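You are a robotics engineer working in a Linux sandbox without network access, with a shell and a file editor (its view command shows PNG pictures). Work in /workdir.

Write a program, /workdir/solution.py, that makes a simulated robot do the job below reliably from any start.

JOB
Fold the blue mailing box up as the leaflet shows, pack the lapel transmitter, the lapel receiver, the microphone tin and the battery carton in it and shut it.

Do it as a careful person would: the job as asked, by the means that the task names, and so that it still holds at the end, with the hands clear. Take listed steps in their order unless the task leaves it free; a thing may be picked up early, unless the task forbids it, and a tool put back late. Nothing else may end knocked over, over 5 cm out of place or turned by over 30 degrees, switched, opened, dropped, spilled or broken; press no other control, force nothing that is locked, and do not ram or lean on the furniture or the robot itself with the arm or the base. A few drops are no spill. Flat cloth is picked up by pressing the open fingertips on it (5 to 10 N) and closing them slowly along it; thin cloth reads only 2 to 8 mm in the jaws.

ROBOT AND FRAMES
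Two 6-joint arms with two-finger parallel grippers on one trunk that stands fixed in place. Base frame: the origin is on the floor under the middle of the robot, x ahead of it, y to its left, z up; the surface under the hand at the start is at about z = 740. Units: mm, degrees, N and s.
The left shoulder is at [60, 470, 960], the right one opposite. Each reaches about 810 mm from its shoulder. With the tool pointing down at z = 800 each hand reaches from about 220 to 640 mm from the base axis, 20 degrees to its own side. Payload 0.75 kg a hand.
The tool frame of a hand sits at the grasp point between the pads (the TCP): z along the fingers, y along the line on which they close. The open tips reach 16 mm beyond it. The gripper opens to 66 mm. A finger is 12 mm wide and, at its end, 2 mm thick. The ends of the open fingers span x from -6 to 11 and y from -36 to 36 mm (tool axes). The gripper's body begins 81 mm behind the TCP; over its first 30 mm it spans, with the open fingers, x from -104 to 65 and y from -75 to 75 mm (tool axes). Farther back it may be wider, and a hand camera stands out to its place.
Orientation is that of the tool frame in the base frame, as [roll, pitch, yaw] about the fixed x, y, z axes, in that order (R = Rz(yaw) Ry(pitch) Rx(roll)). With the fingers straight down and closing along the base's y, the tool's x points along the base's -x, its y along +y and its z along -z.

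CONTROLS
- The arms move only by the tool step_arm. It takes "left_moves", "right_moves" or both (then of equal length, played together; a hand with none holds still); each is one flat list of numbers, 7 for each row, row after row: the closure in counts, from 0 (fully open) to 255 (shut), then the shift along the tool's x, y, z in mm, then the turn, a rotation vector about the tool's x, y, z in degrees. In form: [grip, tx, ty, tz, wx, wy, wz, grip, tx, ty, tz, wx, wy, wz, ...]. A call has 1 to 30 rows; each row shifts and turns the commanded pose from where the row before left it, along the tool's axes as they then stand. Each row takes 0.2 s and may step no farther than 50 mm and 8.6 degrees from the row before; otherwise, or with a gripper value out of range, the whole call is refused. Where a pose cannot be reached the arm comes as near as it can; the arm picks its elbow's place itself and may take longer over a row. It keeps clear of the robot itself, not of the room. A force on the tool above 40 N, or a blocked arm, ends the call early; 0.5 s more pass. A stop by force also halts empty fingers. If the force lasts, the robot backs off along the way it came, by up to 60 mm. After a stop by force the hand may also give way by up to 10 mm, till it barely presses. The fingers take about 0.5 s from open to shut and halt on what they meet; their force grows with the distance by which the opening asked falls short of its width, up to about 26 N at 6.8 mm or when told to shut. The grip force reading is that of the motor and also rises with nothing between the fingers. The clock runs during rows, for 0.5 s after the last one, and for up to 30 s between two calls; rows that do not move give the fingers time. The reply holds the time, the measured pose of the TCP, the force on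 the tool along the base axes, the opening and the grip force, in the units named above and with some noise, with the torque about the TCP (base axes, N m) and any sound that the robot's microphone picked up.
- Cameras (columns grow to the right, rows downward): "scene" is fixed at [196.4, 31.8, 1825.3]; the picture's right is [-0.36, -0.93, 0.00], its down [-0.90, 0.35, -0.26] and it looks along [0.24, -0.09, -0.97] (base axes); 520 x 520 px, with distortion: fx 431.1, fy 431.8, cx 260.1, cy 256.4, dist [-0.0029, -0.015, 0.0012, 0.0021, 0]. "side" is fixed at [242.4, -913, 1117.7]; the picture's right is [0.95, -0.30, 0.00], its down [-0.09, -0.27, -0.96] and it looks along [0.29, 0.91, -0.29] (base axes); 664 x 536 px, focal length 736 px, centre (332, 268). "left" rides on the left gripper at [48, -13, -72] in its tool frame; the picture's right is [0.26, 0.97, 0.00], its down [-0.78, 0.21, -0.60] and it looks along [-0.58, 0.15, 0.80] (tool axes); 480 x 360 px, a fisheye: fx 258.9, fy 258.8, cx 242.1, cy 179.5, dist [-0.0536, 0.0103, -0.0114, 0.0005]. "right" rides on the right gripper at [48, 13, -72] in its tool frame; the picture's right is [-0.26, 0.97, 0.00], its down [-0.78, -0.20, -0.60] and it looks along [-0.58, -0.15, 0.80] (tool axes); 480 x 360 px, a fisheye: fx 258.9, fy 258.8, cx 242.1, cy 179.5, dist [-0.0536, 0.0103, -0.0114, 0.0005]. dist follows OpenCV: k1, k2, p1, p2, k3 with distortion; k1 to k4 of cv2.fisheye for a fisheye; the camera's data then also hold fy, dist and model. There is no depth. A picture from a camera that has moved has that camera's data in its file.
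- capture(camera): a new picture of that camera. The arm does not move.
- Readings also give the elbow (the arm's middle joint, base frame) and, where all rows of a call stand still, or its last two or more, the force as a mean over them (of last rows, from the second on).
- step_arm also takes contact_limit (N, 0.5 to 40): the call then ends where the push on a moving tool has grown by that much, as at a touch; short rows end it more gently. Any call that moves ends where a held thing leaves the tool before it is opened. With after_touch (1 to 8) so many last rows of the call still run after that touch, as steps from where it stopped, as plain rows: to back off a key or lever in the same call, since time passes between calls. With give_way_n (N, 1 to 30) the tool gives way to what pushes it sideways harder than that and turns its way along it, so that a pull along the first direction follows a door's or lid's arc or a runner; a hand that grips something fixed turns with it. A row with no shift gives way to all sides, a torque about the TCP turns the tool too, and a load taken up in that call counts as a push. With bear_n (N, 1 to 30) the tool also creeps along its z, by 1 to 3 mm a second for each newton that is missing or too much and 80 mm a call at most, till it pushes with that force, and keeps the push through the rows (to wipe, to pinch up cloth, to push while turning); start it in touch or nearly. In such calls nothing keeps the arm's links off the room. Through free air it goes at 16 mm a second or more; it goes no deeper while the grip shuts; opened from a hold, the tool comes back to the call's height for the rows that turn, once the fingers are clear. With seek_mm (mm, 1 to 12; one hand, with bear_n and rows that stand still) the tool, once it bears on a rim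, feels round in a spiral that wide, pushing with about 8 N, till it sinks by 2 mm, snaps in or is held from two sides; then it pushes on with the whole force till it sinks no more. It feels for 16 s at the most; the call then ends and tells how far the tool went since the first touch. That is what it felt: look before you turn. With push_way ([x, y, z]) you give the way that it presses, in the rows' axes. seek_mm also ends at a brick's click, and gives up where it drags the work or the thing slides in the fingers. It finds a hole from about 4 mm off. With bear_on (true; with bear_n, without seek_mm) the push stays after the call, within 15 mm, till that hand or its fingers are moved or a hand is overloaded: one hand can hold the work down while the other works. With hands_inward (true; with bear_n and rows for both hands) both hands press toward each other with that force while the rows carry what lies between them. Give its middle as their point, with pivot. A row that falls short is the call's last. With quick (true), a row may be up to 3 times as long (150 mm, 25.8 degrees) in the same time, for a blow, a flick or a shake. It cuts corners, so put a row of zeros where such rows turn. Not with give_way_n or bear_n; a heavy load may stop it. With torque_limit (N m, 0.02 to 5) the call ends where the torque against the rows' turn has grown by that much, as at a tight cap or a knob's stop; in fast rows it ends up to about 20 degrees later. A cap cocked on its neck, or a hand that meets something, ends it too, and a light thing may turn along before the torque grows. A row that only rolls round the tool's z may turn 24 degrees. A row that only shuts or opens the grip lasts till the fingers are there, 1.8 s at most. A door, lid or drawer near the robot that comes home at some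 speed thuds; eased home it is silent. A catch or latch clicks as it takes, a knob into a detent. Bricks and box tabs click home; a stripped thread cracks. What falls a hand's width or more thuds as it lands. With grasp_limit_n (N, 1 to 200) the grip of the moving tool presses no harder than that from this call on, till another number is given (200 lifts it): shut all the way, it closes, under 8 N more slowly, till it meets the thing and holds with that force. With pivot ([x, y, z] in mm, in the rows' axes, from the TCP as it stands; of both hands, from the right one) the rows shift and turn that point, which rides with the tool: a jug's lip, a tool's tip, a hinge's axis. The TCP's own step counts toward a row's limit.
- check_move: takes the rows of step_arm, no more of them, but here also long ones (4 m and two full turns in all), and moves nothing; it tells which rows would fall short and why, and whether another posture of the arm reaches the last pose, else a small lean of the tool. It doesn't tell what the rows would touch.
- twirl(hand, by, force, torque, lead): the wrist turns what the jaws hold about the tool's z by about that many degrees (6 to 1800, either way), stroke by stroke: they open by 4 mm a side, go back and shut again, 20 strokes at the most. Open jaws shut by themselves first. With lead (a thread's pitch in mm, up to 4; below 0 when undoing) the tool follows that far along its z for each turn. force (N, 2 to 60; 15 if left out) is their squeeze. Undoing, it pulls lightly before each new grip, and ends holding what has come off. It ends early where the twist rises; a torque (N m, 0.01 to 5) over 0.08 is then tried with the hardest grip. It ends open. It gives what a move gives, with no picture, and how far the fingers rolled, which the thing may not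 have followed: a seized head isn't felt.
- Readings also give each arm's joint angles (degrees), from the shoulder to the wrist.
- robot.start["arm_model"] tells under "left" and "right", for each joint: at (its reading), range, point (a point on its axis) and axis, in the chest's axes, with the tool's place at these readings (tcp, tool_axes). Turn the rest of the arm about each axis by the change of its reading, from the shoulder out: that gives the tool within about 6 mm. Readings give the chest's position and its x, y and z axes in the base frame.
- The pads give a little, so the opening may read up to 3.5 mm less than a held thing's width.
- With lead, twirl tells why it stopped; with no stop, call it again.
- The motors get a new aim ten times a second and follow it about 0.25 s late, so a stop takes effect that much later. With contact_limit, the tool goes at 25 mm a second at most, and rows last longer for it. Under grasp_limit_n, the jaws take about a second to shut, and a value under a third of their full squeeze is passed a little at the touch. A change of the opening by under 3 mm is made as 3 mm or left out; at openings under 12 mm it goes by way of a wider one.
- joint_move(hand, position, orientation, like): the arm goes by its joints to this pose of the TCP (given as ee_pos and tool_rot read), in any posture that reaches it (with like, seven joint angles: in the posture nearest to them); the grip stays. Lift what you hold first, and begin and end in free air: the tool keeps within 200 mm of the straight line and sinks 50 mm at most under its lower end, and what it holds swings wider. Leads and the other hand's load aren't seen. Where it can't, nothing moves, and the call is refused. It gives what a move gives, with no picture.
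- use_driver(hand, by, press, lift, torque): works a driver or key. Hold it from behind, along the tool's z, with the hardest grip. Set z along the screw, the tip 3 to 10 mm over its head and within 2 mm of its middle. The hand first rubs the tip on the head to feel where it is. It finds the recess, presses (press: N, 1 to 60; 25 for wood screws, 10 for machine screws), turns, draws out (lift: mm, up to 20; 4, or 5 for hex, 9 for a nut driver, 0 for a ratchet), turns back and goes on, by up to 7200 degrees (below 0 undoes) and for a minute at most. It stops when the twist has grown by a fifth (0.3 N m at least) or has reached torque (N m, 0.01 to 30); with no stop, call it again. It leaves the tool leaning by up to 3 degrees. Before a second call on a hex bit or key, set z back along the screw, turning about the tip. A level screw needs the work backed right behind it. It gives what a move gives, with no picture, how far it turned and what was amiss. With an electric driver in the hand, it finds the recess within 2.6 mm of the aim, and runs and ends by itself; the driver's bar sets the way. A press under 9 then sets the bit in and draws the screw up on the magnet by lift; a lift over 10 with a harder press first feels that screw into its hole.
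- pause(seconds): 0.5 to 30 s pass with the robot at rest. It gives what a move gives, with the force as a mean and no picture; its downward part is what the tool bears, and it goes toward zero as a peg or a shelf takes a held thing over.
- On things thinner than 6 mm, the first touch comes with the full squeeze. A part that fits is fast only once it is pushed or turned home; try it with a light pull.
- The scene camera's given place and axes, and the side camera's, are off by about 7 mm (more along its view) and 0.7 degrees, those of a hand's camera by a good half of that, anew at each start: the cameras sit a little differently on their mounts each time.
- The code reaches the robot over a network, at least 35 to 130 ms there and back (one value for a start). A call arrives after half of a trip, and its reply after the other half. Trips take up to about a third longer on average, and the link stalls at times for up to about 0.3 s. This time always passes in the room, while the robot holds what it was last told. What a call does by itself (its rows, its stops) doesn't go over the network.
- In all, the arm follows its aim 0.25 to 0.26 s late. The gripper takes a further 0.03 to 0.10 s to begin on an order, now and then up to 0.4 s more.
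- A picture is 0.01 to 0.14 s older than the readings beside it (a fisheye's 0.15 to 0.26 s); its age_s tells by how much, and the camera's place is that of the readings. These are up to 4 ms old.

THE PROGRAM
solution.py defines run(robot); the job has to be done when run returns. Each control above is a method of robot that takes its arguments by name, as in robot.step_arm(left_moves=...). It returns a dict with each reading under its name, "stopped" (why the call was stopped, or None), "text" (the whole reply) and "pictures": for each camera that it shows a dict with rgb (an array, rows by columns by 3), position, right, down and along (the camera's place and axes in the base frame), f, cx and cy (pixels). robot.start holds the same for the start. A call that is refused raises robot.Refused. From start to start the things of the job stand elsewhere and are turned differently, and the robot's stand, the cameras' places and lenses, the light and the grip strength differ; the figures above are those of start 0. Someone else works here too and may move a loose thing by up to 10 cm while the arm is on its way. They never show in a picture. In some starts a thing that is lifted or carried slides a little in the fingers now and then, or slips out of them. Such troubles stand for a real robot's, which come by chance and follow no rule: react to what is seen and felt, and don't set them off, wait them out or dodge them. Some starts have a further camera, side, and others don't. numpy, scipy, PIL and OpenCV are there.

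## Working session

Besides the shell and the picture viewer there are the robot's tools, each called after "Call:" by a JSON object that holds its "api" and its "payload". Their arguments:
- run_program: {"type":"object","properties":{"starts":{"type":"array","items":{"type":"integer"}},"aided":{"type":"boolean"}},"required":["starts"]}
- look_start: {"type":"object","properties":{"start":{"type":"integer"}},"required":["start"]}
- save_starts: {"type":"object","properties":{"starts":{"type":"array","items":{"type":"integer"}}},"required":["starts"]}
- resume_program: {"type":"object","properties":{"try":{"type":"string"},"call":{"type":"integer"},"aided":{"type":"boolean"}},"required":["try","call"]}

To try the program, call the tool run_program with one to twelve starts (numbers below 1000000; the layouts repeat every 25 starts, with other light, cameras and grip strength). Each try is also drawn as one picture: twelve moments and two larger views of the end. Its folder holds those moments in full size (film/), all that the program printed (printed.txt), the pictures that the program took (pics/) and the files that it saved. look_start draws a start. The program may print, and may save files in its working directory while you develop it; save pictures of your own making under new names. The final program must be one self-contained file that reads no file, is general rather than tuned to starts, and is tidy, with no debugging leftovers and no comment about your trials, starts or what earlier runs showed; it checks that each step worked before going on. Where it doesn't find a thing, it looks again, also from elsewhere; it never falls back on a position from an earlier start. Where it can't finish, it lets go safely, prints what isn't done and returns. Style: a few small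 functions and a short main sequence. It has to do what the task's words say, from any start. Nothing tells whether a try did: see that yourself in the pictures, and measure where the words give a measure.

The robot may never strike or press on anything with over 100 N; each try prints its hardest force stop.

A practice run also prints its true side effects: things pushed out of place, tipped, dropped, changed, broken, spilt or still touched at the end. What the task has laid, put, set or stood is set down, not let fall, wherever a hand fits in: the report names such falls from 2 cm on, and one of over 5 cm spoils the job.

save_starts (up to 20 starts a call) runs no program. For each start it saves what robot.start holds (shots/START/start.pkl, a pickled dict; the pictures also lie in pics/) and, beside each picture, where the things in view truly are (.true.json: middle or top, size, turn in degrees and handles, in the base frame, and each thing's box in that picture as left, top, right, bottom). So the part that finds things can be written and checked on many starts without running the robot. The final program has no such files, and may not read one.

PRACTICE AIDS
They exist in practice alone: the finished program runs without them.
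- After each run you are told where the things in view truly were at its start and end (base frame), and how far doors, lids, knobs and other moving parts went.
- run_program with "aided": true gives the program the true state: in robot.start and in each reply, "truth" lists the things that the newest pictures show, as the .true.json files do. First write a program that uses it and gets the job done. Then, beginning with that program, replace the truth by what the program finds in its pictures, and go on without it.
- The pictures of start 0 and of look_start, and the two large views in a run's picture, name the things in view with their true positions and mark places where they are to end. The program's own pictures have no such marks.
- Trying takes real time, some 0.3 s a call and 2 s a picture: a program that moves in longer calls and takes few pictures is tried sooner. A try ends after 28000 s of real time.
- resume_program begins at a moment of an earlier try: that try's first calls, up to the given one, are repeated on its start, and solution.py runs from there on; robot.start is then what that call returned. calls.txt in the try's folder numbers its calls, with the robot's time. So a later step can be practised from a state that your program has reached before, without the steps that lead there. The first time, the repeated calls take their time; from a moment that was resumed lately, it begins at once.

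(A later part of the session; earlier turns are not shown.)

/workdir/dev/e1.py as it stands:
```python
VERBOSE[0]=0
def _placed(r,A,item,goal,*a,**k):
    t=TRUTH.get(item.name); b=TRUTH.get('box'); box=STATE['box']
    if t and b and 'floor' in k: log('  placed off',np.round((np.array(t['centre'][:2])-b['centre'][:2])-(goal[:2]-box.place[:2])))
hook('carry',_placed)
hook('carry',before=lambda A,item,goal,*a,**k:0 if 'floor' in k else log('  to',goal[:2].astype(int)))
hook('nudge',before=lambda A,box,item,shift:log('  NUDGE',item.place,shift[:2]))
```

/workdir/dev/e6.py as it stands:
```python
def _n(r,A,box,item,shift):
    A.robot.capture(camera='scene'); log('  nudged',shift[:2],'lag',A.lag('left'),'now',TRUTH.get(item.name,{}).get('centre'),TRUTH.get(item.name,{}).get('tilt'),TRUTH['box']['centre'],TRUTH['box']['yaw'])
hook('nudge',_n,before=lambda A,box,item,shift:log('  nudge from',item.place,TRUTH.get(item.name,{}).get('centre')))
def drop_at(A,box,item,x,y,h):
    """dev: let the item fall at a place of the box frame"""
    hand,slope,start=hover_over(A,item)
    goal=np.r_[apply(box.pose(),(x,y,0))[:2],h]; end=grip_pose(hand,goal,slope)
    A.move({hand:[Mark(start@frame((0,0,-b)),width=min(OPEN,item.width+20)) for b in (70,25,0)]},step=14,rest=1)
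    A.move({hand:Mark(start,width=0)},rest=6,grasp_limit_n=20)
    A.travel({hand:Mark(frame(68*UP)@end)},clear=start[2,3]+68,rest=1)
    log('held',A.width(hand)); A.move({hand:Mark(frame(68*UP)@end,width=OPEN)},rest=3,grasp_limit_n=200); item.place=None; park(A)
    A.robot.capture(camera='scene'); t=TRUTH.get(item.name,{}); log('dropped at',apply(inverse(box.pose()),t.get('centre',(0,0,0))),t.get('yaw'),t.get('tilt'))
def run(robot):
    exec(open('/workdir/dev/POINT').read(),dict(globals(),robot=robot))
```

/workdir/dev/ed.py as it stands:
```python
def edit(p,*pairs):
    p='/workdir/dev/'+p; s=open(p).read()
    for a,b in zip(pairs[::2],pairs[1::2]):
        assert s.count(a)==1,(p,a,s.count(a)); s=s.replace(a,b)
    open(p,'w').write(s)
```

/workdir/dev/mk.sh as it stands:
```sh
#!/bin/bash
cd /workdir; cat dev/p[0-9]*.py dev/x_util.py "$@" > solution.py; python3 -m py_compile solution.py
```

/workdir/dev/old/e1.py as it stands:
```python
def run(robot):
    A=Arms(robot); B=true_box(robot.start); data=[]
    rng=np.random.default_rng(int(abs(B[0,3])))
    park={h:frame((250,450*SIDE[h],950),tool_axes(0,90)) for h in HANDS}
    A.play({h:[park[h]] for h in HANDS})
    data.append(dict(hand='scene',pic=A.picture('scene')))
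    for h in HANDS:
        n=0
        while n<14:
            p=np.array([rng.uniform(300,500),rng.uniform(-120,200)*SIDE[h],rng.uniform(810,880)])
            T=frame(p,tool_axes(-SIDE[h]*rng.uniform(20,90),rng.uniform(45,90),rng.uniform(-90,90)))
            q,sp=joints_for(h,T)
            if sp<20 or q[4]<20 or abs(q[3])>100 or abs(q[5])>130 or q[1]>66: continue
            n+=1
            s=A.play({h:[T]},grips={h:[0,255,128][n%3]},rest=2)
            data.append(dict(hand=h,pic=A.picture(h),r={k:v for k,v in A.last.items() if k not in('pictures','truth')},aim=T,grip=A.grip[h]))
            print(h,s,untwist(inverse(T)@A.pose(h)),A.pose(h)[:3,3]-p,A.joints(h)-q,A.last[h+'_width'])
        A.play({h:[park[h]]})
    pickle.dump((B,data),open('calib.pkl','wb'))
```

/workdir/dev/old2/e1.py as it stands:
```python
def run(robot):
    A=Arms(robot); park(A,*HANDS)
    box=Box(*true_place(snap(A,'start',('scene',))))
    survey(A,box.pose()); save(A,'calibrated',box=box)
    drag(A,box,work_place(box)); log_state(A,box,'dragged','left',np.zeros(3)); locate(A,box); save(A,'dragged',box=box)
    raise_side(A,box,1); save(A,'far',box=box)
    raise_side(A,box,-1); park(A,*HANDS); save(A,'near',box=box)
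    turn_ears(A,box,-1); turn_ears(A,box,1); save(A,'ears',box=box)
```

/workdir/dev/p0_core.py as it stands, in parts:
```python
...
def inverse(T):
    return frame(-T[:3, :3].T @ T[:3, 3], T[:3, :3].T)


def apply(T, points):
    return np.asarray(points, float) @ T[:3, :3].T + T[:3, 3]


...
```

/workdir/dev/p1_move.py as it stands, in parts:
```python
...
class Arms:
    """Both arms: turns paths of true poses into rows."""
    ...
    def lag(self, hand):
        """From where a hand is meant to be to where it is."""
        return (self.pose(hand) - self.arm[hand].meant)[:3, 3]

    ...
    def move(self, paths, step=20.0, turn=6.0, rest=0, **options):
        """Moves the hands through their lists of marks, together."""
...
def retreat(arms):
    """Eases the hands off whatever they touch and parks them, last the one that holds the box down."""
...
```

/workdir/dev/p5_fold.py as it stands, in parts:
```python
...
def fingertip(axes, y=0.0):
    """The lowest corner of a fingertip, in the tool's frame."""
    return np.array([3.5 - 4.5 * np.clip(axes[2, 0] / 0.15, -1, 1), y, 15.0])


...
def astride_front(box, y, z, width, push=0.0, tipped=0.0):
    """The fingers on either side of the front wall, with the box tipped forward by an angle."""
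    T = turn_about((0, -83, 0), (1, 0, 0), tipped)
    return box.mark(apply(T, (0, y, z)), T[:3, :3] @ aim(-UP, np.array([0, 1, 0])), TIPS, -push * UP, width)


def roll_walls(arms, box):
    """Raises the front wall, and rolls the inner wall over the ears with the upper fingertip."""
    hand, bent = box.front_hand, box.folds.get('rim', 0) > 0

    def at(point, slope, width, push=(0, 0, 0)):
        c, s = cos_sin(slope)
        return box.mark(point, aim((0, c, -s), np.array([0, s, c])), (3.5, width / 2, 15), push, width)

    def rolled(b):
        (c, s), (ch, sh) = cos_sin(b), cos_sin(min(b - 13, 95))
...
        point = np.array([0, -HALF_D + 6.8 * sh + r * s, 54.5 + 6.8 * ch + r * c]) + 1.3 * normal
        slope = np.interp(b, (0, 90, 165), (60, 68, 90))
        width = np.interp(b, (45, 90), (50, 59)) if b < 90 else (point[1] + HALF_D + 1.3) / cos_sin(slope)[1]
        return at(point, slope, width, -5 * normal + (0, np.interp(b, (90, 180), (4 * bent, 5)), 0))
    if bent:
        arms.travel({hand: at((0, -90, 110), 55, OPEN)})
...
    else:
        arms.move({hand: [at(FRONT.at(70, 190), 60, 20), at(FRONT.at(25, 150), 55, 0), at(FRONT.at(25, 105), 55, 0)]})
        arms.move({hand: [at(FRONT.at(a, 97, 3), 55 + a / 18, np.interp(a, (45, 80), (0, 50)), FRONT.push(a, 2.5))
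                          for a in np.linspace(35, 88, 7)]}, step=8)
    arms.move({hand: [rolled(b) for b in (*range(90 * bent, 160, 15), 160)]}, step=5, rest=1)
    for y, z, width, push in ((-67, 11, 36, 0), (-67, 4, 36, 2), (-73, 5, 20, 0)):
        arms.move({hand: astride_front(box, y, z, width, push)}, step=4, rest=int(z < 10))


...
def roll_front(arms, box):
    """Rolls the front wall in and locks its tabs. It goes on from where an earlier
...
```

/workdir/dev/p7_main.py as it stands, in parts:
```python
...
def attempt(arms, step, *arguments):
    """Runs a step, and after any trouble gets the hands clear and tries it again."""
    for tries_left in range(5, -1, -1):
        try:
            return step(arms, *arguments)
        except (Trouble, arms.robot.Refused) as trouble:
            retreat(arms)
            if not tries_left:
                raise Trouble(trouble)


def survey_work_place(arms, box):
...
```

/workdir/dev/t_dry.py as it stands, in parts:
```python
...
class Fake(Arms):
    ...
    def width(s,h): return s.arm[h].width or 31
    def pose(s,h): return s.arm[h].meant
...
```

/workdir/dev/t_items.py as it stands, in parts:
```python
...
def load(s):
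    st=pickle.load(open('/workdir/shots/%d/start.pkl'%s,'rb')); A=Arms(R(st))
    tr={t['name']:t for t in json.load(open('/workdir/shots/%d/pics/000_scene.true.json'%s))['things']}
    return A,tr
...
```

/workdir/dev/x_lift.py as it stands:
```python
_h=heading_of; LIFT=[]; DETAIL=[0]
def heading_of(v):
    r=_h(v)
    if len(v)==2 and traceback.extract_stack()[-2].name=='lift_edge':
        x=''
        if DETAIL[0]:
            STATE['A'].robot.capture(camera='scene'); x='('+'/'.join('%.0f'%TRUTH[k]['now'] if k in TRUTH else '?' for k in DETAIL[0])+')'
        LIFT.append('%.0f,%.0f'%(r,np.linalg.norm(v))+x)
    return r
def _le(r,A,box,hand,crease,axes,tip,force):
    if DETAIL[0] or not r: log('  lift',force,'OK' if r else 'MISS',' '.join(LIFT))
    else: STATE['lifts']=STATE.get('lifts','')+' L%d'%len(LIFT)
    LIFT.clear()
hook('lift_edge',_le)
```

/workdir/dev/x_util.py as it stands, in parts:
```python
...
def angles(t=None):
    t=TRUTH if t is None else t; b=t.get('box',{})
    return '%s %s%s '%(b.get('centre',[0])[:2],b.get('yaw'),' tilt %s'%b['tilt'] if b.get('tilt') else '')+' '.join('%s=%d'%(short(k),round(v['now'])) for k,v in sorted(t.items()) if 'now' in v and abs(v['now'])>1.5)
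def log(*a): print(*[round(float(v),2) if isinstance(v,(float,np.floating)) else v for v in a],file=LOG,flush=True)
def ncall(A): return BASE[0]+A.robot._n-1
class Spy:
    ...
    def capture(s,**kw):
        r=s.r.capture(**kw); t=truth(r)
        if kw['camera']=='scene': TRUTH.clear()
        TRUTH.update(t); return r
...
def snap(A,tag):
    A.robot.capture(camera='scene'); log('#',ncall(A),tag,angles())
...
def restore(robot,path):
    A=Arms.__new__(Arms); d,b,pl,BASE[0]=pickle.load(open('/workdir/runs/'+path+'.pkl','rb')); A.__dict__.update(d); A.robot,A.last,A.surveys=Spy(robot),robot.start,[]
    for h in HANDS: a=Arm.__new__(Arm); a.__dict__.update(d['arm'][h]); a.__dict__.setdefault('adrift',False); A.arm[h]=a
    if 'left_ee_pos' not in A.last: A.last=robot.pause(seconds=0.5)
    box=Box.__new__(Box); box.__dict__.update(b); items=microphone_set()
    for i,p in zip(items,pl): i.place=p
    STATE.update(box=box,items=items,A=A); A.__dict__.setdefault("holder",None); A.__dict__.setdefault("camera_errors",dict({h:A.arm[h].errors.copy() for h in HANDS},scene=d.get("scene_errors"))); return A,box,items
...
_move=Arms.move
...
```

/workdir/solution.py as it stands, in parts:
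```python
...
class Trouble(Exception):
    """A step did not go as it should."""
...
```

```bash
cd /workdir; cat > dev/POINT <<'EOF'
P=json.load(open('/workdir/dev/WHICH'))
A,box,items=restore(robot,P)
def m(s,paths,*a,**k):
    fn=traceback.extract_stack()[-2].name; h=box.front_hand
    if fn=='roll_walls' and isinstance(paths[h],list) and len(paths[h])>3:
        for p in paths[h]: _move(s,{h:p},*a,**k); rep(s,'r')
        return
    _move(s,paths,*a,**k)
    if fn in('roll_walls','pinch','drag'): rep(s,fn[:5])
def rep(s,fn):
    s.robot.capture(camera='scene'); B=inverse(box.pose()); h=box.front_hand
    log(ncall(s),fn,angles(),'tip',apply(B,apply(s.pose(h),(3.5,box.mirror*s.width(h)/2,15))).round(),'lag',(B[:3,:3]@s.lag(h)).round(),s.width(h))
Arms.move=m
try: roll_front(A,box); log('OK',angles())
except Trouble as e: log('TROUBLE',e,angles()); retreat(A); snap(A,'after')
EOF
echo '"132_start159/c304"' > dev/WHICH; dev/mk.sh dev/x_lift.py dev/e1.py dev/e6.py
```

```text
(no output)
```

Call:
{"api": "resume_program", "payload": {"try": "132_start159", "call": 304, "aided": true}}

```text
start 159: the program ran to its end; ended at 740 s after 94 calls; force stops 0; side effects: none; picture: runs/133_start159/film.png
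truly, at the start (base frame, mm): blue mailing box middle [362.0, 77.0, 741.0], turned -12.0 degrees; lapel transmitter middle [373.0, -286.0, 750.0], turned 49.0 degrees; blue mailing box inside top [362.0, 79.0, 743.0], turned -12.0 degrees; lapel receiver middle [541.0, -254.0, 750.0], turned 1.0 degrees; microphone tin middle [664.0, 331.0, 749.0], turned -170.0 degrees; battery carton middle [316.0, 447.0, 748.0], turned -45.0 degrees; blue mailing box wall top middle [333.0, -58.0, 741.0], turned to -0.0 degrees (shut 90.0, open 0.0); blue mailing box inner wall middle [327.0, -86.0, 741.0], turned to -0.0 degrees (shut 90.0, open 0.0); blue mailing box front wall middle [339.0, -29.0, 741.0], turned to -0.0 degrees (shut 90.0, open 0.0); blue mailing box left front ear middle [214.0, -1.0, 741.0], turned to -0.0 degrees (shut 90.0, open 0.0); blue mailing box back wall middle [385.0, 183.0, 741.0], turned to -0.0 degrees (shut 90.0, open 0.0); blue mailing box lid middle [406.0, 284.0, 741.0], turned to 0.0 degrees (shut 90.0, open 0.0); blue mailing box left back ear middle [259.0, 209.0, 741.0], turned to 0.0 degrees (shut 90.0, open 0.0); blue mailing box left lid wing middle [292.0, 312.0, 741.0], turned to 0.0 degrees (shut 90.0, open 0.0); blue mailing box left side middle [237.0, 104.0, 741.0], turned to 0.0 degrees (shut 90.0, open 0.0); blue mailing box lid flap middle [427.0, 380.0, 741.0], turned to 0.0 degrees (shut 90.0, open 0.0)
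truly, at the end (base frame, mm): blue mailing box middle [406.0, -91.0, 741.0], turned -5.0 degrees; lapel transmitter middle [418.0, -443.0, 750.0], turned 50.0 degrees; blue mailing box inside top [406.0, -89.0, 743.0], turned -5.0 degrees; lapel receiver middle [528.0, -445.0, 750.0], turned -50.0 degrees; microphone tin middle [468.0, 465.0, 749.0], turned -117.0 degrees; battery carton middle [316.0, 447.0, 748.0], turned -45.0 degrees; blue mailing box wall top middle [396.0, -205.0, 786.0], turned to 45.0 degrees (shut 90.0, open 0.0); blue mailing box inner wall middle [398.0, -179.0, 795.0], turned to 71.9 degrees (shut 90.0, open 0.0); blue mailing box left front ear middle [328.0, -164.0, 767.0], turned to 88.5 degrees (shut 90.0, open 0.0); blue mailing box lid flap middle [432.0, 217.0, 750.0], turned to 0.2 degrees (shut 90.0, open 0.0); blue mailing box front wall middle [397.0, -189.0, 762.0], turned to 51.1 degrees (shut 90.0, open 0.0); blue mailing box left lid wing middle [307.0, 132.0, 747.0], turned to 0.2 degrees (shut 90.0, open 0.0); blue mailing box right front ear middle [471.0, -176.0, 768.0], turned to 87.6 degrees (shut 90.0, open 0.0); blue mailing box left side middle [305.0, -83.0, 768.0], turned to 91.7 degrees (shut 90.0, open 0.0); blue mailing box lid middle [423.0, 119.0, 747.0], turned to -0.6 degrees (shut 90.0, open 0.0)
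truly, parts that move: blue mailing box wall top turns from 90 (shut) to 0 (open) degrees: -0 at the start, -0 to 96.4 on the way, 45 at the end; blue mailing box inner wall turns from 90 (shut) to 0 (open) degrees: -0 at the start, -0 to 121.6 on the way, 71.9 at the end; blue mailing box front wall turns from 90 (shut) to 0 (open) degrees: -0 at the start, -0 to 90.5 on the way, 51.1 at the end; blue mailing box left front ear turns from 90 (shut) to 0 (open) degrees: -0 at the start, -55.1 to 151.8 on the way, 88.5 at the end; blue mailing box back wall turns from 90 (shut) to 0 (open) degrees: -0 at the start, -0.1 to 25.2 on the way, 2.6 at the end; blue mailing box lid turns from 90 (shut) to 0 (open) degrees: 0 at the start, -0.6 to 0.1 on the way, -0.6 at the end; blue mailing box left back ear turns from 90 (shut) to 0 (open) degrees: 0 at the start, -55.1 to 153.8 on the way, 82.5 at the end; blue mailing box left lid wing turns from 90 (shut) to 0 (open) degrees: 0 at the start, 0 to 0.3 on the way, 0.2 at the end
```

```bash
cd /workdir; cat runs/133_start159/log.txt | sed 's/[LR][BF]ear=[0-9]* //g; s/[LR]side=[0-9]* //g' | cut -c1-130 | head -24
```

```text
309 drag [413.0, -78.0] 0.0 Fw=45 inw=54 wtop=54 tip [ -8. -25.   4.] lag [ 1.  0. -0.] 0.0
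311 drag [413.0, -79.0] 0.0 Fw=45 inw=54 wtop=54 tip [-10. -25.  63.] lag [-1.  0. -1.] 0.0
321 roll_ [413.0, -79.0] 0.0 Fw=90 inw=54 wtop=54 tip [ -2. -40.  68.] lag [-2.  1.  2.] 50.3
323 r [414.0, -79.0] 0.0 Fw=84 inw=54 wtop=54 tip [ -2. -44.  53.] lag [-2. -3. -4.] 44.9
325 r [414.0, -79.0] 0.0 Fw=85 inw=58 wtop=61 tip [ -2. -41.  41.] lag [-2. -2. -4.] 44.8
327 r [414.0, -79.0] 0.0 Fw=84 inw=66 wtop=65 tip [ -1. -42.  32.] lag [-1. -2. -3.] 43.3
329 r [414.0, -79.0] 0.0 Fw=86 inw=72 wtop=70 tip [ -1. -46.  23.] lag [-1. -1. -2.] 37.7
331 r [414.0, -79.0] 0.0 Fw=88 inw=78 wtop=76 tip [ -1. -52.  15.] lag [-1. -0. -1.] 30.1
333 r [414.0, -79.0] 0.0 Fw=88 inw=84 wtop=79 tip [ -0. -58.  11.] lag [-0. -0.  1.] 23.8
335 roll_ [414.0, -79.0] 0.0 Fw=87 inw=74 wtop=75 tip [ -1. -47.  13.] lag [-1.  2.  2.] 35.9
337 roll_ [414.0, -79.0] 0.0 Fw=87 inw=75 wtop=73 tip [ -2. -47.   3.] lag [-2.  2. -1.] 36.0
339 roll_ [414.0, -79.0] 0.0 Fw=88 inw=107 wtop=51 tip [ -2. -56.   3.] lag [-2.  4. -2.] 25.9
341 pinch [413.0, -81.0] 0.0 Fw=89 inw=116 wtop=43 tip [ -3. -59.   3.] lag [-3.  6. -3.] 23.8
343 pinch [413.0, -82.0] -1.0 Fw=88 inw=108 wtop=50 tip [ -3. -58.   3.] lag [-3.  4. -2.] 28.7
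345 pinch [412.0, -82.0] -1.0 Fw=89 inw=111 wtop=48 tip [ -4. -60.   3.] lag [-4.  5. -2.] 24.7
347 pinch [412.0, -83.0] -1.0 Fw=88 inw=104 wtop=53 tip [ -4. -58.   3.] lag [-4.  4. -2.] 29.6
349 pinch [412.0, -83.0] -1.0 tilt 1 Fw=88 inw=100 wtop=54 tip [ -5. -57.   6.] lag [-5.  3. -7.] 34.0
351 pinch [411.0, -84.0] -1.0 tilt 2 Bw=2 Fw=89 inw=118 wtop=42 tip [ -6. -63.   7.] lag [-6.  2. -6.] 23.8
353 pinch [411.0, -84.0] -1.0 Fw=89 inw=117 wtop=42 tip [ -6. -63.   2.] lag [-6.  2. -2.] 24.0
355 pinch [411.0, -84.0] -1.0 Fw=89 inw=118 wtop=42 tip [ -6. -63.   3.] lag [-6.  2. -3.] 23.8
357 pinch [411.0, -85.0] -1.0 tilt 1 Fw=89 inw=115 wtop=44 tip [ -6. -63.   6.] lag [-6.  2. -7.] 24.4
359 pinch [411.0, -85.0] -1.0 tilt 1 Fw=89 inw=120 wtop=40 tip [ -6. -64.   6.] lag [-5.  2. -7.] 23.2
361 pinch [411.0, -85.0] -1.0 Fw=89 inw=120 wtop=40 tip [ -6. -64.   2.] lag [-5.  1. -2.] 23.5
363 pinch [411.0, -85.0] -1.0 Fw=89 inw=120 wtop=40 tip [ -6. -64.   3.] lag [-5.  1. -3.] 23.2
```

```bash
cd /workdir; python3 - <<'EOF'
import sys; sys.path.insert(0,'/workdir/dev')
from ed import edit
edit('p5_fold.py',
"""    for y, z, width, push in ((-67, 11, 36, 0), (-67, 4, 36, 2), (-73, 5, 20, 0)):
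        arms.move({hand: astride_front(box, y, z, width, push)}, step=4, rest=int(z < 10))
""",
"""    if not bent:
        arms.move({hand: astride_front(box, -67, 11, 36)}, step=4)
        arms.move({hand: astride_front(box, -67, 4, 36, 2)}, step=4, rest=1)
    arms.move({hand: astride_front(box, -73, 5, 20)}, step=4, rest=1)
""")
EOF
dev/mk.sh dev/x_lift.py dev/e1.py dev/e6.py
```

```text
(no output)
```

Call:
{"api": "resume_program", "payload": {"try": "132_start159", "call": 304, "aided": true}}

```text
start 159: the program ran to its end; ended at 714 s after 61 calls; force stops 0; side effects: none; picture: runs/134_start159/film.png
truly, at the start (base frame, mm): blue mailing box middle [362.0, 77.0, 741.0], turned -12.0 degrees; lapel transmitter middle [373.0, -286.0, 750.0], turned 49.0 degrees; blue mailing box inside top [362.0, 79.0, 743.0], turned -12.0 degrees; lapel receiver middle [541.0, -254.0, 750.0], turned 1.0 degrees; microphone tin middle [664.0, 331.0, 749.0], turned -170.0 degrees; battery carton middle [316.0, 447.0, 748.0], turned -45.0 degrees; blue mailing box wall top middle [333.0, -58.0, 741.0], turned to -0.0 degrees (shut 90.0, open 0.0); blue mailing box inner wall middle [327.0, -86.0, 741.0], turned to -0.0 degrees (shut 90.0, open 0.0); blue mailing box front wall middle [339.0, -29.0, 741.0], turned to -0.0 degrees (shut 90.0, open 0.0); blue mailing box left front ear middle [214.0, -1.0, 741.0], turned to -0.0 degrees (shut 90.0, open 0.0); blue mailing box back wall middle [385.0, 183.0, 741.0], turned to -0.0 degrees (shut 90.0, open 0.0); blue mailing box lid middle [406.0, 284.0, 741.0], turned to 0.0 degrees (shut 90.0, open 0.0); blue mailing box left back ear middle [259.0, 209.0, 741.0], turned to 0.0 degrees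 (shut 90.0, open 0.0); blue mailing box left lid wing middle [292.0, 312.0, 741.0], turned to 0.0 degrees (shut 90.0, open 0.0); blue mailing box left side middle [237.0, 104.0, 741.0], turned to 0.0 degrees (shut 90.0, open 0.0); blue mailing box lid flap middle [427.0, 380.0, 741.0], turned to 0.0 degrees (shut 90.0, open 0.0)
truly, at the end (base frame, mm): blue mailing box middle [414.0, -80.0, 741.0], turned 0.0 degrees; lapel transmitter middle [418.0, -443.0, 750.0], turned 50.0 degrees; blue mailing box inside top [414.0, -78.0, 743.0], turned 0.0 degrees; lapel receiver middle [528.0, -445.0, 750.0], turned -50.0 degrees; microphone tin middle [468.0, 465.0, 749.0], turned -117.0 degrees; battery carton middle [316.0, 447.0, 748.0], turned -45.0 degrees; blue mailing box lid flap middle [414.0, 230.0, 742.0], turned to 0.2 degrees (shut 90.0, open 0.0); blue mailing box left front ear middle [342.0, -158.0, 768.0], turned to 89.6 degrees (shut 90.0, open 0.0); blue mailing box wall top middle [414.0, -158.0, 794.0], turned to 91.0 degrees (shut 90.0, open 0.0); blue mailing box left lid wing middle [297.0, 135.0, 742.0], turned to 0.2 degrees (shut 90.0, open 0.0); blue mailing box front wall middle [414.0, -162.0, 768.0], turned to 89.5 degrees (shut 90.0, open 0.0); blue mailing box inner wall middle [414.0, -154.0, 768.0], turned to 88.2 degrees (shut 90.0, open 0.0); blue mailing box lid middle [414.0, 132.0, 742.0], turned to -0.1 degrees (shut 90.0, open 0.0); blue mailing box left side middle [313.0, -80.0, 768.0], turned to 89.6 degrees (shut 90.0, open 0.0)
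truly, parts that move: blue mailing box wall top turns from 90 (shut) to 0 (open) degrees: -0 at the start, -0 to 91 on the way, 91 at the end; blue mailing box inner wall turns from 90 (shut) to 0 (open) degrees: -0 at the start, -0 to 102 on the way, 88.2 at the end; blue mailing box front wall turns from 90 (shut) to 0 (open) degrees: -0 at the start, -0 to 90.5 on the way, 89.5 at the end; blue mailing box left front ear turns from 90 (shut) to 0 (open) degrees: -0 at the start, -0 to 90 on the way, 89.6 at the end; blue mailing box back wall turns from 90 (shut) to 0 (open) degrees: -0 at the start, -0 to 0.2 on the way, 0.1 at the end; blue mailing box lid turns from 90 (shut) to 0 (open) degrees: 0 at the start, -0.2 to 0 on the way, -0.1 at the end; blue mailing box left back ear turns from 90 (shut) to 0 (open) degrees: 0 at the start, 0 to 87.3 on the way, 87.3 at the end; blue mailing box left lid wing turns from 90 (shut) to 0 (open) degrees: 0 at the start, 0 to 0.3 on the way, 0.2 at the end
```

```bash
cd /workdir; cat runs/134_start159/log.txt | sed 's/[LR][BF]ear=[0-9]* //g; s/[LR]side=[0-9]* //g' | cut -c1-130 | tail -n +9 | head -20; echo '"132_start162/c284"' > dev/WHICH
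```

```text
333 r [414.0, -78.0] 0.0 Fw=88 inw=81 wtop=80 tip [ -1. -57.  10.] lag [-1.  1.  0.] 25.2
335 roll_ [414.0, -78.0] 0.0 Fw=89 inw=86 wtop=81 tip [ -1. -62.  10.] lag [-1.  1.  5.] 19.6
337 pinch [414.0, -78.0] 0.0 Fw=89 inw=99 wtop=73 tip [ -1. -66.  10.] lag [-1.  3.  5.] 15.4
339 pinch [414.0, -78.0] 0.0 Fw=89 inw=99 wtop=73 tip [ -1. -64.  10.] lag [-1.  3.  5.] 19.4
!! call 340 {'stopped in row 2 (right hand)': 'the held thing left the tool; the commanded pose is now the measured one'} stopped 
343 pinch [414.0, -78.0] 0.0 Fw=90 inw=101 wtop=78 tip [  0. -71.  10.] lag [0. 0. 5.] 11.4
345 pinch [414.0, -78.0] 0.0 Fw=90 inw=101 wtop=78 tip [  1. -69.  10.] lag [1. 0. 5.] 15.4
347 pinch [414.0, -78.0] 0.0 Fw=90 inw=101 wtop=78 tip [ -3. -71.  10.] lag [-3. -3. -3.] 18.4
349 pinch [414.0, -79.0] 0.0 Fw=90 inw=102 wtop=79 tip [ -3. -74.  10.] lag [-3. -1. -3.] 8.3
!! call 350 {'heard': 'click, click'} None
351 pinch [414.0, -79.0] 0.0 Fw=90 inw=98 wtop=82 tip [ -2. -74.   2.] lag [-2. -1. -2.] 8.9
353 pinch [414.0, -79.0] 0.0 Fw=90 inw=97 wtop=82 tip [ -0. -72.   4.] lag [-0. -1. -2.] 12.5
355 pinch [414.0, -79.0] 0.0 Fw=90 inw=97 wtop=82 tip [  0. -62.   5.] lag [ 0. -0. -1.] 30.5
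OK [414.0, -80.0] 0.0 Fw=90 inw=88 wtop=91
```

Call:
{"api": "resume_program", "payload": {"try": "132_start162", "call": 284, "aided": true}}

```text
start 162: the program ran to its end; ended at 657 s after 52 calls; force stops 1, the hardest at 40 N; side effects: none; picture: runs/135_start162/film.png
truly, at the start (base frame, mm): blue mailing box middle [438.0, -47.0, 741.0], turned -15.0 degrees; lapel transmitter middle [385.0, -338.0, 750.0], turned -3.0 degrees; blue mailing box inside top [438.0, -45.0, 743.0], turned -15.0 degrees; lapel receiver middle [473.0, -421.0, 750.0], turned -102.0 degrees; microphone tin middle [313.0, 323.0, 749.0], turned -106.0 degrees; battery carton middle [470.0, 432.0, 748.0], turned -41.0 degrees; blue mailing box inner wall middle [395.0, -209.0, 741.0], turned to -0.0 degrees (shut 90.0, open 0.0); blue mailing box wall top middle [402.0, -180.0, 741.0], turned to -0.0 degrees (shut 90.0, open 0.0); blue mailing box left lid wing middle [379.0, 191.0, 741.0], turned to 0.0 degrees (shut 90.0, open 0.0); blue mailing box front wall middle [410.0, -152.0, 741.0], turned to -0.0 degrees (shut 90.0, open 0.0); blue mailing box left front ear middle [286.0, -118.0, 741.0], turned to -0.0 degrees (shut 90.0, open 0.0); blue mailing box left back ear middle [342.0, 90.0, 741.0], turned to 0.0 degrees (shut 90.0, open 0.0); blue mailing box lid middle [492.0, 157.0, 741.0], turned to 0.0 degrees (shut 90.0, open 0.0); blue mailing box back wall middle [466.0, 58.0, 741.0], turned to -0.0 degrees (shut 90.0, open 0.0); blue mailing box lid flap middle [517.0, 252.0, 741.0], turned to 0.0 degrees (shut 90.0, open 0.0); blue mailing box right front ear middle [534.0, -184.0, 741.0], turned to -0.0 degrees (shut 90.0, open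 0.0)
truly, at the end (base frame, mm): blue mailing box middle [421.0, -80.0, 741.0], turned -1.0 degrees; lapel transmitter middle [367.0, -442.0, 750.0], turned -50.0 degrees; blue mailing box inside top [421.0, -79.0, 743.0], turned -1.0 degrees; lapel receiver middle [473.0, -421.0, 750.0], turned -102.0 degrees; microphone tin middle [382.0, 469.0, 749.0], turned -75.0 degrees; battery carton middle [470.0, 432.0, 748.0], turned -41.0 degrees; blue mailing box lid flap middle [426.0, 229.0, 742.0], turned to 0.2 degrees (shut 90.0, open 0.0); blue mailing box left front ear middle [348.0, -158.0, 768.0], turned to 89.6 degrees (shut 90.0, open 0.0); blue mailing box wall top middle [420.0, -159.0, 795.0], turned to 89.7 degrees (shut 90.0, open 0.0); blue mailing box left lid wing middle [307.0, 136.0, 742.0], turned to 0.2 degrees (shut 90.0, open 0.0); blue mailing box front wall middle [420.0, -162.0, 768.0], turned to 89.5 degrees (shut 90.0, open 0.0); blue mailing box inner wall middle [420.0, -155.0, 768.0], turned to 89.5 degrees (shut 90.0, open 0.0); blue mailing box lid middle [424.0, 131.0, 741.0], turned to -0.0 degrees (shut 90.0, open 0.0); blue mailing box right front ear middle [492.0, -160.0, 768.0], turned to 89.6 degrees (shut 90.0, open 0.0); blue mailing box left side middle [320.0, -79.0, 768.0], turned to 89.2 degrees (shut 90.0, open 0.0)
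truly, parts that move: blue mailing box inner wall turns from 90 (shut) to 0 (open) degrees: -0 at the start, -0 to 110.1 on the way, 89.5 at the end; blue mailing box wall top turns from 90 (shut) to 0 (open) degrees: -0 at the start, -0 to 97.6 on the way, 89.7 at the end; blue mailing box left lid wing turns from 90 (shut) to 0 (open) degrees: 0 at the start, 0 to 0.2 on the way, 0.2 at the end; blue mailing box front wall turns from 90 (shut) to 0 (open) degrees: -0 at the start, -0 to 90.5 on the way, 89.5 at the end; blue mailing box left front ear turns from 90 (shut) to 0 (open) degrees: -0 at the start, -36.5 to 152.4 on the way, 89.6 at the end; blue mailing box left back ear turns from 90 (shut) to 0 (open) degrees: 0 at the start, -36.4 to 152.5 on the way, 86.5 at the end; blue mailing box lid turns from 90 (shut) to 0 (open) degrees: 0 at the start, -0.2 to 0.1 on the way, -0 at the end; blue mailing box back wall turns from 90 (shut) to 0 (open) degrees: -0 at the start, -0.2 to 1.1 on the way, 0 at the end
```

```bash
cd /workdir; cat runs/135_start162/log.txt | sed 's/[LR][BF]ear=[0-9]* //g; s/[LR]side=[0-9]* //g' | cut -c1-130 | head -22
```

```text
292 roll_ [422.0, -79.0] -1.0 Fw=90 inw=54 wtop=54 tip [ -1. -40.  69.] lag [-1.  0.  3.] 50.6
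294 r [422.0, -79.0] -1.0 Fw=84 inw=53 wtop=54 tip [ -2. -44.  53.] lag [-2. -3. -4.] 45.1
296 r [422.0, -79.0] -1.0 Fw=83 inw=59 wtop=62 tip [ -2. -42.  41.] lag [-2. -3. -4.] 45.1
298 r [422.0, -79.0] -1.0 Fw=84 inw=66 wtop=66 tip [ -2. -43.  32.] lag [-2. -3. -3.] 42.5
300 r [422.0, -79.0] -1.0 Fw=86 inw=72 wtop=69 tip [ -2. -45.  23.] lag [-2. -1. -2.] 38.7
302 r [422.0, -79.0] -1.0 Fw=88 inw=77 wtop=77 tip [ -1. -53.  14.] lag [-1. -1. -1.] 30.1
304 r [422.0, -79.0] -1.0 Fw=88 inw=80 wtop=80 tip [ -2. -57.  10.] lag [-2.  0.  0.] 26.6
306 roll_ [422.0, -79.0] -1.0 Fw=89 inw=86 wtop=81 tip [ -1. -62.   9.] lag [-1.  1.  4.] 20.5
308 pinch [422.0, -79.0] -1.0 Fw=89 inw=98 wtop=74 tip [ -1. -66.   9.] lag [-2.  3.  4.] 15.6
310 pinch [422.0, -79.0] -1.0 Fw=89 inw=96 wtop=75 tip [ -1. -65.   8.] lag [-1.  2.  3.] 20.0
312 pinch [422.0, -80.0] -1.0 Fw=90 inw=103 wtop=71 tip [ -1. -69.   9.] lag [-1.  1.  4.] 13.4
314 pinch [422.0, -80.0] -1.0 Fw=90 inw=103 wtop=71 tip [ -1. -68.   8.] lag [-1. -0.  3.] 17.6
316 pinch [422.0, -80.0] -1.0 Fw=89 inw=103 wtop=71 tip [ -3. -69.  11.] lag [-3. -2. -2.] 20.7
!! call 317 {'stopped in row 1 (left hand)': 'the force on the tool passed its limit at 40 N (the readings are from after  stopped
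320 pinch [421.0, -80.0] -1.0 Fw=90 inw=110 wtop=70 tip [ -3. -74.  12.] lag [-3. -1. -1.] 8.1
!! call 321 {'heard': 'click, click'} None
322 pinch [421.0, -80.0] -1.0 Fw=90 inw=98 wtop=82 tip [ -2. -74.   2.] lag [-2. -1. -2.] 8.8
324 pinch [421.0, -80.0] -1.0 Fw=90 inw=98 wtop=81 tip [  0. -72.   4.] lag [ 0. -2. -2.] 13.4
326 pinch [421.0, -80.0] -1.0 Fw=90 inw=98 wtop=81 tip [  0. -63.   5.] lag [ 0. -1. -1.] 30.6
OK [421.0, -80.0] -1.0 Fw=90 inw=90 wtop=90
```

```bash
cd /workdir; python3 - <<'EOF'
import sys; sys.path.insert(0,'/workdir/dev')
from ed import edit
edit('p7_main.py',
"""                raise Trouble(trouble)
""","""                raise Trouble(trouble)
            print('Trying again: %s.' % trouble)
""")
edit('p5_fold.py',
'''    """Raises the front wall, and rolls the inner wall over the ears with the upper fingertip."""''',
'''    """Raises the front wall, and rolls the inner wall over the ears with the upper fingertip.
    An inner wall that is bent already hangs lower, so it is met nearer to its crease."""''')
EOF
cat dev/p[0-9]*.py > solution.py; cp solution.py dev/final_v2.py; python3 -m py_compile solution.py; python3 - <<'EOF'
import ast,re,collections
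src=open('/workdir/solution.py').read(); t=ast.parse(src)
use=collections.Counter([n.id for n in ast.walk(t) if isinstance(n,ast.Name) and isinstance(n.ctx,ast.Load)]+[n.attr for n in ast.walk(t) if isinstance(n,ast.Attribute) and isinstance(n.ctx,ast.Load)])
for n in ast.walk(t):
    if isinstance(n,(ast.FunctionDef,ast.ClassDef)) and not use[n.name] and n.name not in('run','__init__'): print('unused def',n.name)
    if isinstance(n,ast.FunctionDef):
        loads={m.id for m in ast.walk(n) if isinstance(m,ast.Name) and isinstance(m.ctx,ast.Load)}
        for v in {a.arg for a in n.args.args}|{m.id for m in ast.walk(n) if isinstance(m,ast.Name) and isinstance(m.ctx,ast.Store)}:
            if v not in loads and v not in('_','self'): print('unused',v,'in',n.name)
    if isinstance(n,ast.Attribute) and isinstance(n.ctx,ast.Store) and not use[n.attr]: print('unused attr',n.attr)
for n in t.body:
    if isinstance(n,ast.Assign):
        for m in ast.walk(n.targets[0]):
            if isinstance(m,ast.Name) and not use[m.id]: print('unused const',m.id)
print(max(len(l) for l in src.split('\n')), [l for l in src.split('\n') if '#' in l and '-----' not in l])
EOF
diff dev/final_v1.py solution.py
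```

```text
unused const WALL
137 []
1348c1348,1349
<     """Raises the front wall, and rolls the inner wall over the ears with the upper fingertip."""
---
>     """Raises the front wall, and rolls the inner wall over the ears with the upper fingertip.
>     An inner wall that is bent already hangs lower, so it is met nearer to its crease."""
1357c1358
<         normal, r = np.array([0, -c, s]), np.interp(b, (0, 90), (38, 47))
---
>         normal, r = np.array([0, -c, s]), np.interp(b, (90, 160), (34, 47)) if bent else np.interp(b, (0, 90), (38, 47))
1364c1365
<         arms.move({hand: [at((0, -90, 66), 55, OPEN), at((0, -28, 66), 55, OPEN, (0, 7, 0))]}, step=8, rest=2)
---
>         arms.move({hand: [at((0, -90, 66), 55, OPEN), at((0, -41, 66), 55, 50, (0, 7, 0))]}, step=8, rest=2)
1370,1371c1371,1374
<     for y, z, width, push in ((-67, 11, 36, 0), (-67, 4, 36, 2), (-73, 5, 20, 0)):
<         arms.move({hand: astride_front(box, y, z, width, push)}, step=4, rest=int(z < 10))
---
>     if not bent:
>         arms.move({hand: astride_front(box, -67, 11, 36)}, step=4)
>         arms.move({hand: astride_front(box, -67, 4, 36, 2)}, step=4, rest=1)
>     arms.move({hand: astride_front(box, -73, 5, 20)}, step=4, rest=1)
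1619a1623
>             print('Trying again: %s.' % trouble)
```

Call:
{"api": "run_program", "payload": {"starts": [167,168,169,170,171,172,173,174,175,176,177,178]}}

```text
start 167: the program ran to its end; ended at 1255 s after 591 calls; force stops 0; side effects: none; picture: runs/136_start167/film.png
truly, at the start (base frame, mm): blue mailing box middle [409.0, -120.0, 741.0], turned 17.0 degrees; lapel transmitter middle [555.0, -396.0, 750.0], turned -116.0 degrees; blue mailing box inside top [409.0, -118.0, 743.0], turned 17.0 degrees; lapel receiver middle [433.0, -570.0, 750.0], turned 178.0 degrees; microphone tin middle [521.0, 387.0, 749.0], turned 127.0 degrees; battery carton middle [526.0, 282.0, 748.0], turned 124.0 degrees; blue mailing box inner wall middle [459.0, -280.0, 741.0], turned to -0.0 degrees (shut 90.0, open 0.0); blue mailing box wall top middle [451.0, -252.0, 741.0], turned to -0.0 degrees (shut 90.0, open 0.0); blue mailing box lid middle [346.0, 82.0, 741.0], turned to -0.0 degrees (shut 90.0, open 0.0); blue mailing box front wall middle [442.0, -223.0, 741.0], turned to -0.0 degrees (shut 90.0, open 0.0); blue mailing box back wall middle [377.0, -16.0, 741.0], turned to -0.0 degrees (shut 90.0, open 0.0); blue mailing box left front ear middle [319.0, -261.0, 741.0], turned to -0.0 degrees (shut 90.0, open 0.0); blue mailing box left lid wing middle [233.0, 50.0, 741.0], turned to 0.0 degrees (shut 90.0, open 0.0); blue mailing box left back ear middle [255.0, -55.0, 741.0], turned to 0.0 degrees (shut 90.0, open 0.0); blue mailing box right lid wing middle [457.0, 120.0, 741.0], turned to 0.0 degrees (shut 90.0, open 0.0); blue mailing box lid flap middle [317.0, 176.0, 741.0], turned to 0.0 degrees (shut 90.0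, open 0.0)
truly, at the end (base frame, mm): blue mailing box middle [405.0, -16.0, 741.0], turned 2.0 degrees; lapel transmitter middle [451.0, -39.0, 753.0], turned -88.0 degrees; blue mailing box inside top [405.0, -14.0, 743.0], turned 2.0 degrees; lapel receiver middle [364.0, -41.0, 753.0], turned -87.0 degrees; microphone tin middle [444.0, 24.0, 752.0], turned 55.0 degrees; battery carton middle [359.0, 14.0, 751.0], turned 92.0 degrees; blue mailing box left front ear middle [335.0, -96.0, 768.0], turned to 89.6 degrees (shut 90.0, open 0.0); blue mailing box wall top middle [408.0, -95.0, 794.0], turned to 90.5 degrees (shut 90.0, open 0.0); blue mailing box front wall middle [408.0, -98.0, 768.0], turned to 89.5 degrees (shut 90.0, open 0.0); blue mailing box inner wall middle [407.0, -91.0, 768.0], turned to 88.7 degrees (shut 90.0, open 0.0); blue mailing box lid flap middle [407.0, -86.0, 766.0], turned to 85.1 degrees (shut 90.0, open 0.0)
truly, parts that move: blue mailing box inner wall turns from 90 (shut) to 0 (open) degrees: -0 at the start, -0 to 103.7 on the way, 88.7 at the end; blue mailing box wall top turns from 90 (shut) to 0 (open) degrees: -0 at the start, -0 to 96.2 on the way, 90.5 at the end; blue mailing box lid turns from 90 (shut) to 0 (open) degrees: -0 at the start, -0.8 to 94.7 on the way, 94.7 at the end; blue mailing box front wall turns from 90 (shut) to 0 (open) degrees: -0 at the start, -0 to 90.5 on the way, 89.5 at the end; blue mailing box back wall turns from 90 (shut) to 0 (open) degrees: -0 at the start, -0.1 to 90.5 on the way, 87.8 at the end; blue mailing box left front ear turns from 90 (shut) to 0 (open) degrees: -0 at the start, -57.4 to 152 on the way, 89.6 at the end; blue mailing box left lid wing turns from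 90 (shut) to 0 (open) degrees: 0 at the start, 0 to 150.9 on the way, 88.2 at the end; blue mailing box left back ear turns from 90 (shut) to 0 (open) degrees: 0 at the start, -57.3 to 152.5 on the way, 89.5 at the end

start 168: the program ran to its end; ended at 1195 s after 584 calls; force stops 0; side effects: none; picture: runs/136_start168/film.png
truly, at the start (base frame, mm): blue mailing box middle [438.0, 66.0, 741.0], turned -6.0 degrees; lapel transmitter middle [564.0, -338.0, 750.0], turned -118.0 degrees; blue mailing box inside top [439.0, 68.0, 743.0], turned -6.0 degrees; lapel receiver middle [270.0, -272.0, 750.0], turned -46.0 degrees; microphone tin middle [294.0, 415.0, 749.0], turned -38.0 degrees; battery carton middle [497.0, 513.0, 748.0], turned -133.0 degrees; blue mailing box left front ear middle [299.0, -27.0, 741.0], turned to -0.0 degrees (shut 90.0, open 0.0); blue mailing box left back ear middle [323.0, 187.0, 741.0], turned to 0.0 degrees (shut 90.0, open 0.0); blue mailing box left side middle [311.0, 80.0, 741.0], turned to 0.0 degrees (shut 90.0, open 0.0); blue mailing box wall top middle [423.0, -71.0, 741.0], turned to -0.0 degrees (shut 90.0, open 0.0); blue mailing box inner wall middle [420.0, -101.0, 741.0], turned to -0.0 degrees (shut 90.0, open 0.0); blue mailing box front wall middle [427.0, -42.0, 741.0], turned to -0.0 degrees (shut 90.0, open 0.0); blue mailing box left lid wing middle [345.0, 292.0, 741.0], turned to 0.0 degrees (shut 90.0, open 0.0); blue mailing box back wall middle [450.0, 174.0, 741.0], turned to -0.0 degrees (shut 90.0, open 0.0); blue mailing box lid middle [462.0, 276.0, 741.0], turned to 0.0 degrees (shut 90.0, open 0.0); blue mailing box right front ear middle [554.0, -55.0,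 741.0], turned to -0.0 degrees (shut 90.0, open 0.0)
truly, at the end (base frame, mm): blue mailing box middle [406.0, -21.0, 741.0], turned 3.0 degrees; lapel transmitter middle [450.0, -44.0, 753.0], turned -85.0 degrees; blue mailing box inside top [406.0, -19.0, 743.0], turned 3.0 degrees; lapel receiver middle [368.0, -51.0, 753.0], turned -89.0 degrees; microphone tin middle [442.0, 14.0, 752.0], turned -111.0 degrees; battery carton middle [359.0, 5.0, 751.0], turned -85.0 degrees; blue mailing box left front ear middle [338.0, -103.0, 768.0], turned to 89.6 degrees (shut 90.0, open 0.0); blue mailing box wall top middle [410.0, -100.0, 795.0], turned to 89.3 degrees (shut 90.0, open 0.0); blue mailing box front wall middle [410.0, -103.0, 768.0], turned to 89.5 degrees (shut 90.0, open 0.0); blue mailing box inner wall middle [410.0, -96.0, 769.0], turned to 90.0 degrees (shut 90.0, open 0.0); blue mailing box lid flap middle [410.0, -92.0, 766.0], turned to 85.8 degrees (shut 90.0, open 0.0)
truly, parts that move: blue mailing box left front ear turns from 90 (shut) to 0 (open) degrees: -0 at the start, -49.8 to 152 on the way, 89.6 at the end; blue mailing box left back ear turns from 90 (shut) to 0 (open) degrees: 0 at the start, -49.7 to 155.1 on the way, 89.5 at the end; blue mailing box left side turns from 90 (shut) to 0 (open) degrees: 0 at the start, 0 to 152.3 on the way, 89.7 at the end; blue mailing box wall top turns from 90 (shut) to 0 (open) degrees: -0 at the start, -0 to 96.6 on the way, 89.3 at the end; blue mailing box inner wall turns from 90 (shut) to 0 (open) degrees: -0 at the start, -0 to 109.8 on the way, 90 at the end; blue mailing box front wall turns from 90 (shut) to 0 (open) degrees: -0 at the start, -0 to 90.5 on the way, 89.5 at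 the end; blue mailing box left lid wing turns from 90 (shut) to 0 (open) degrees: 0 at the start, 0 to 145.1 on the way, 88.1 at the end; blue mailing box back wall turns from 90 (shut) to 0 (open) degrees: -0 at the start, -0.1 to 90.5 on the way, 88.6 at the end
Trying again: the lapel transmitter is not in the fingers.

start 169: the program ran to its end; ended at 1232 s after 588 calls; force stops 1, the hardest at 40 N; side effects: none; picture: runs/136_start169/film.png
truly, at the start (base frame, mm): blue mailing box middle [407.0, -72.0, 741.0], turned -12.0 degrees; lapel transmitter middle [620.0, -379.0, 750.0], turned -99.0 degrees; blue mailing box inside top [407.0, -71.0, 743.0], turned -12.0 degrees; lapel receiver middle [438.0, -435.0, 750.0], turned 13.0 degrees; microphone tin middle [329.0, 305.0, 749.0], turned -53.0 degrees; battery carton middle [453.0, 354.0, 748.0], turned -78.0 degrees; blue mailing box left back ear middle [304.0, 59.0, 741.0], turned to 0.0 degrees (shut 90.0, open 0.0); blue mailing box back wall middle [429.0, 34.0, 741.0], turned to -0.0 degrees (shut 90.0, open 0.0); blue mailing box left lid wing middle [336.0, 162.0, 741.0], turned to 0.0 degrees (shut 90.0, open 0.0); blue mailing box lid middle [450.0, 134.0, 741.0], turned to 0.0 degrees (shut 90.0, open 0.0); blue mailing box left side middle [282.0, -46.0, 741.0], turned to 0.0 degrees (shut 90.0, open 0.0); blue mailing box inner wall middle [373.0, -236.0, 741.0], turned to -0.0 degrees (shut 90.0, open 0.0); blue mailing box wall top middle [379.0, -208.0, 741.0], turned to -0.0 degrees (shut 90.0, open 0.0); blue mailing box front wall middle [385.0, -178.0, 741.0], turned to -0.0 degrees (shut 90.0, open 0.0); blue mailing box right front ear middle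 [510.0, -204.0, 741.0], turned to -0.0 degrees (shut 90.0, open 0.0); blue mailing box lid flap middle [471.0, 231.0, 741.0], turned to 0.0 degrees (shut 90.0, open 0.0)
truly, at the end (base frame, mm): blue mailing box middle [407.0, -20.0, 741.0], turned 2.0 degrees; lapel transmitter middle [449.0, -41.0, 753.0], turned -89.0 degrees; blue mailing box inside top [407.0, -18.0, 743.0], turned 2.0 degrees; lapel receiver middle [363.0, -45.0, 753.0], turned 91.0 degrees; microphone tin middle [443.0, 18.0, 752.0], turned -118.0 degrees; battery carton middle [364.0, 12.0, 751.0], turned -90.0 degrees; blue mailing box left front ear middle [337.0, -100.0, 768.0], turned to 89.6 degrees (shut 90.0, open 0.0); blue mailing box wall top middle [410.0, -98.0, 795.0], turned to 89.4 degrees (shut 90.0, open 0.0); blue mailing box front wall middle [410.0, -102.0, 768.0], turned to 89.5 degrees (shut 90.0, open 0.0); blue mailing box inner wall middle [409.0, -94.0, 769.0], turned to 89.8 degrees (shut 90.0, open 0.0); blue mailing box lid flap middle [409.0, -90.0, 766.0], turned to 85.1 degrees (shut 90.0, open 0.0)
truly, parts that move: blue mailing box left back ear turns from 90 (shut) to 0 (open) degrees: 0 at the start, -53.3 to 152 on the way, 89.5 at the end; blue mailing box back wall turns from 90 (shut) to 0 (open) degrees: -0 at the start, -0.1 to 90.5 on the way, 87.7 at the end; blue mailing box left lid wing turns from 90 (shut) to 0 (open) degrees: 0 at the start, 0 to 150.5 on the way, 88.7 at the end; blue mailing box lid turns from 90 (shut) to 0 (open) degrees: 0 at the start, -1.1 to 94.7 on the way, 94.7 at the end; blue mailing box left side turns from 90 (shut) to 0 (open) degrees: 0 at the start, 0 to 153.3 on the way, 89.8 at the end; blue mailing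 box inner wall turns from 90 (shut) to 0 (open) degrees: -0 at the start, -0 to 110 on the way, 89.8 at the end; blue mailing box wall top turns from 90 (shut) to 0 (open) degrees: -0 at the start, -0 to 97.7 on the way, 89.4 at the end; blue mailing box front wall turns from 90 (shut) to 0 (open) degrees: -0 at the start, -0 to 90.5 on the way, 89.5 at the end
Trying again: the microphone tin is not in the fingers.

start 170: the program ran to its end; ended at 1456 s after 709 calls; force stops 0; side effects: none; picture: runs/136_start170/film.png
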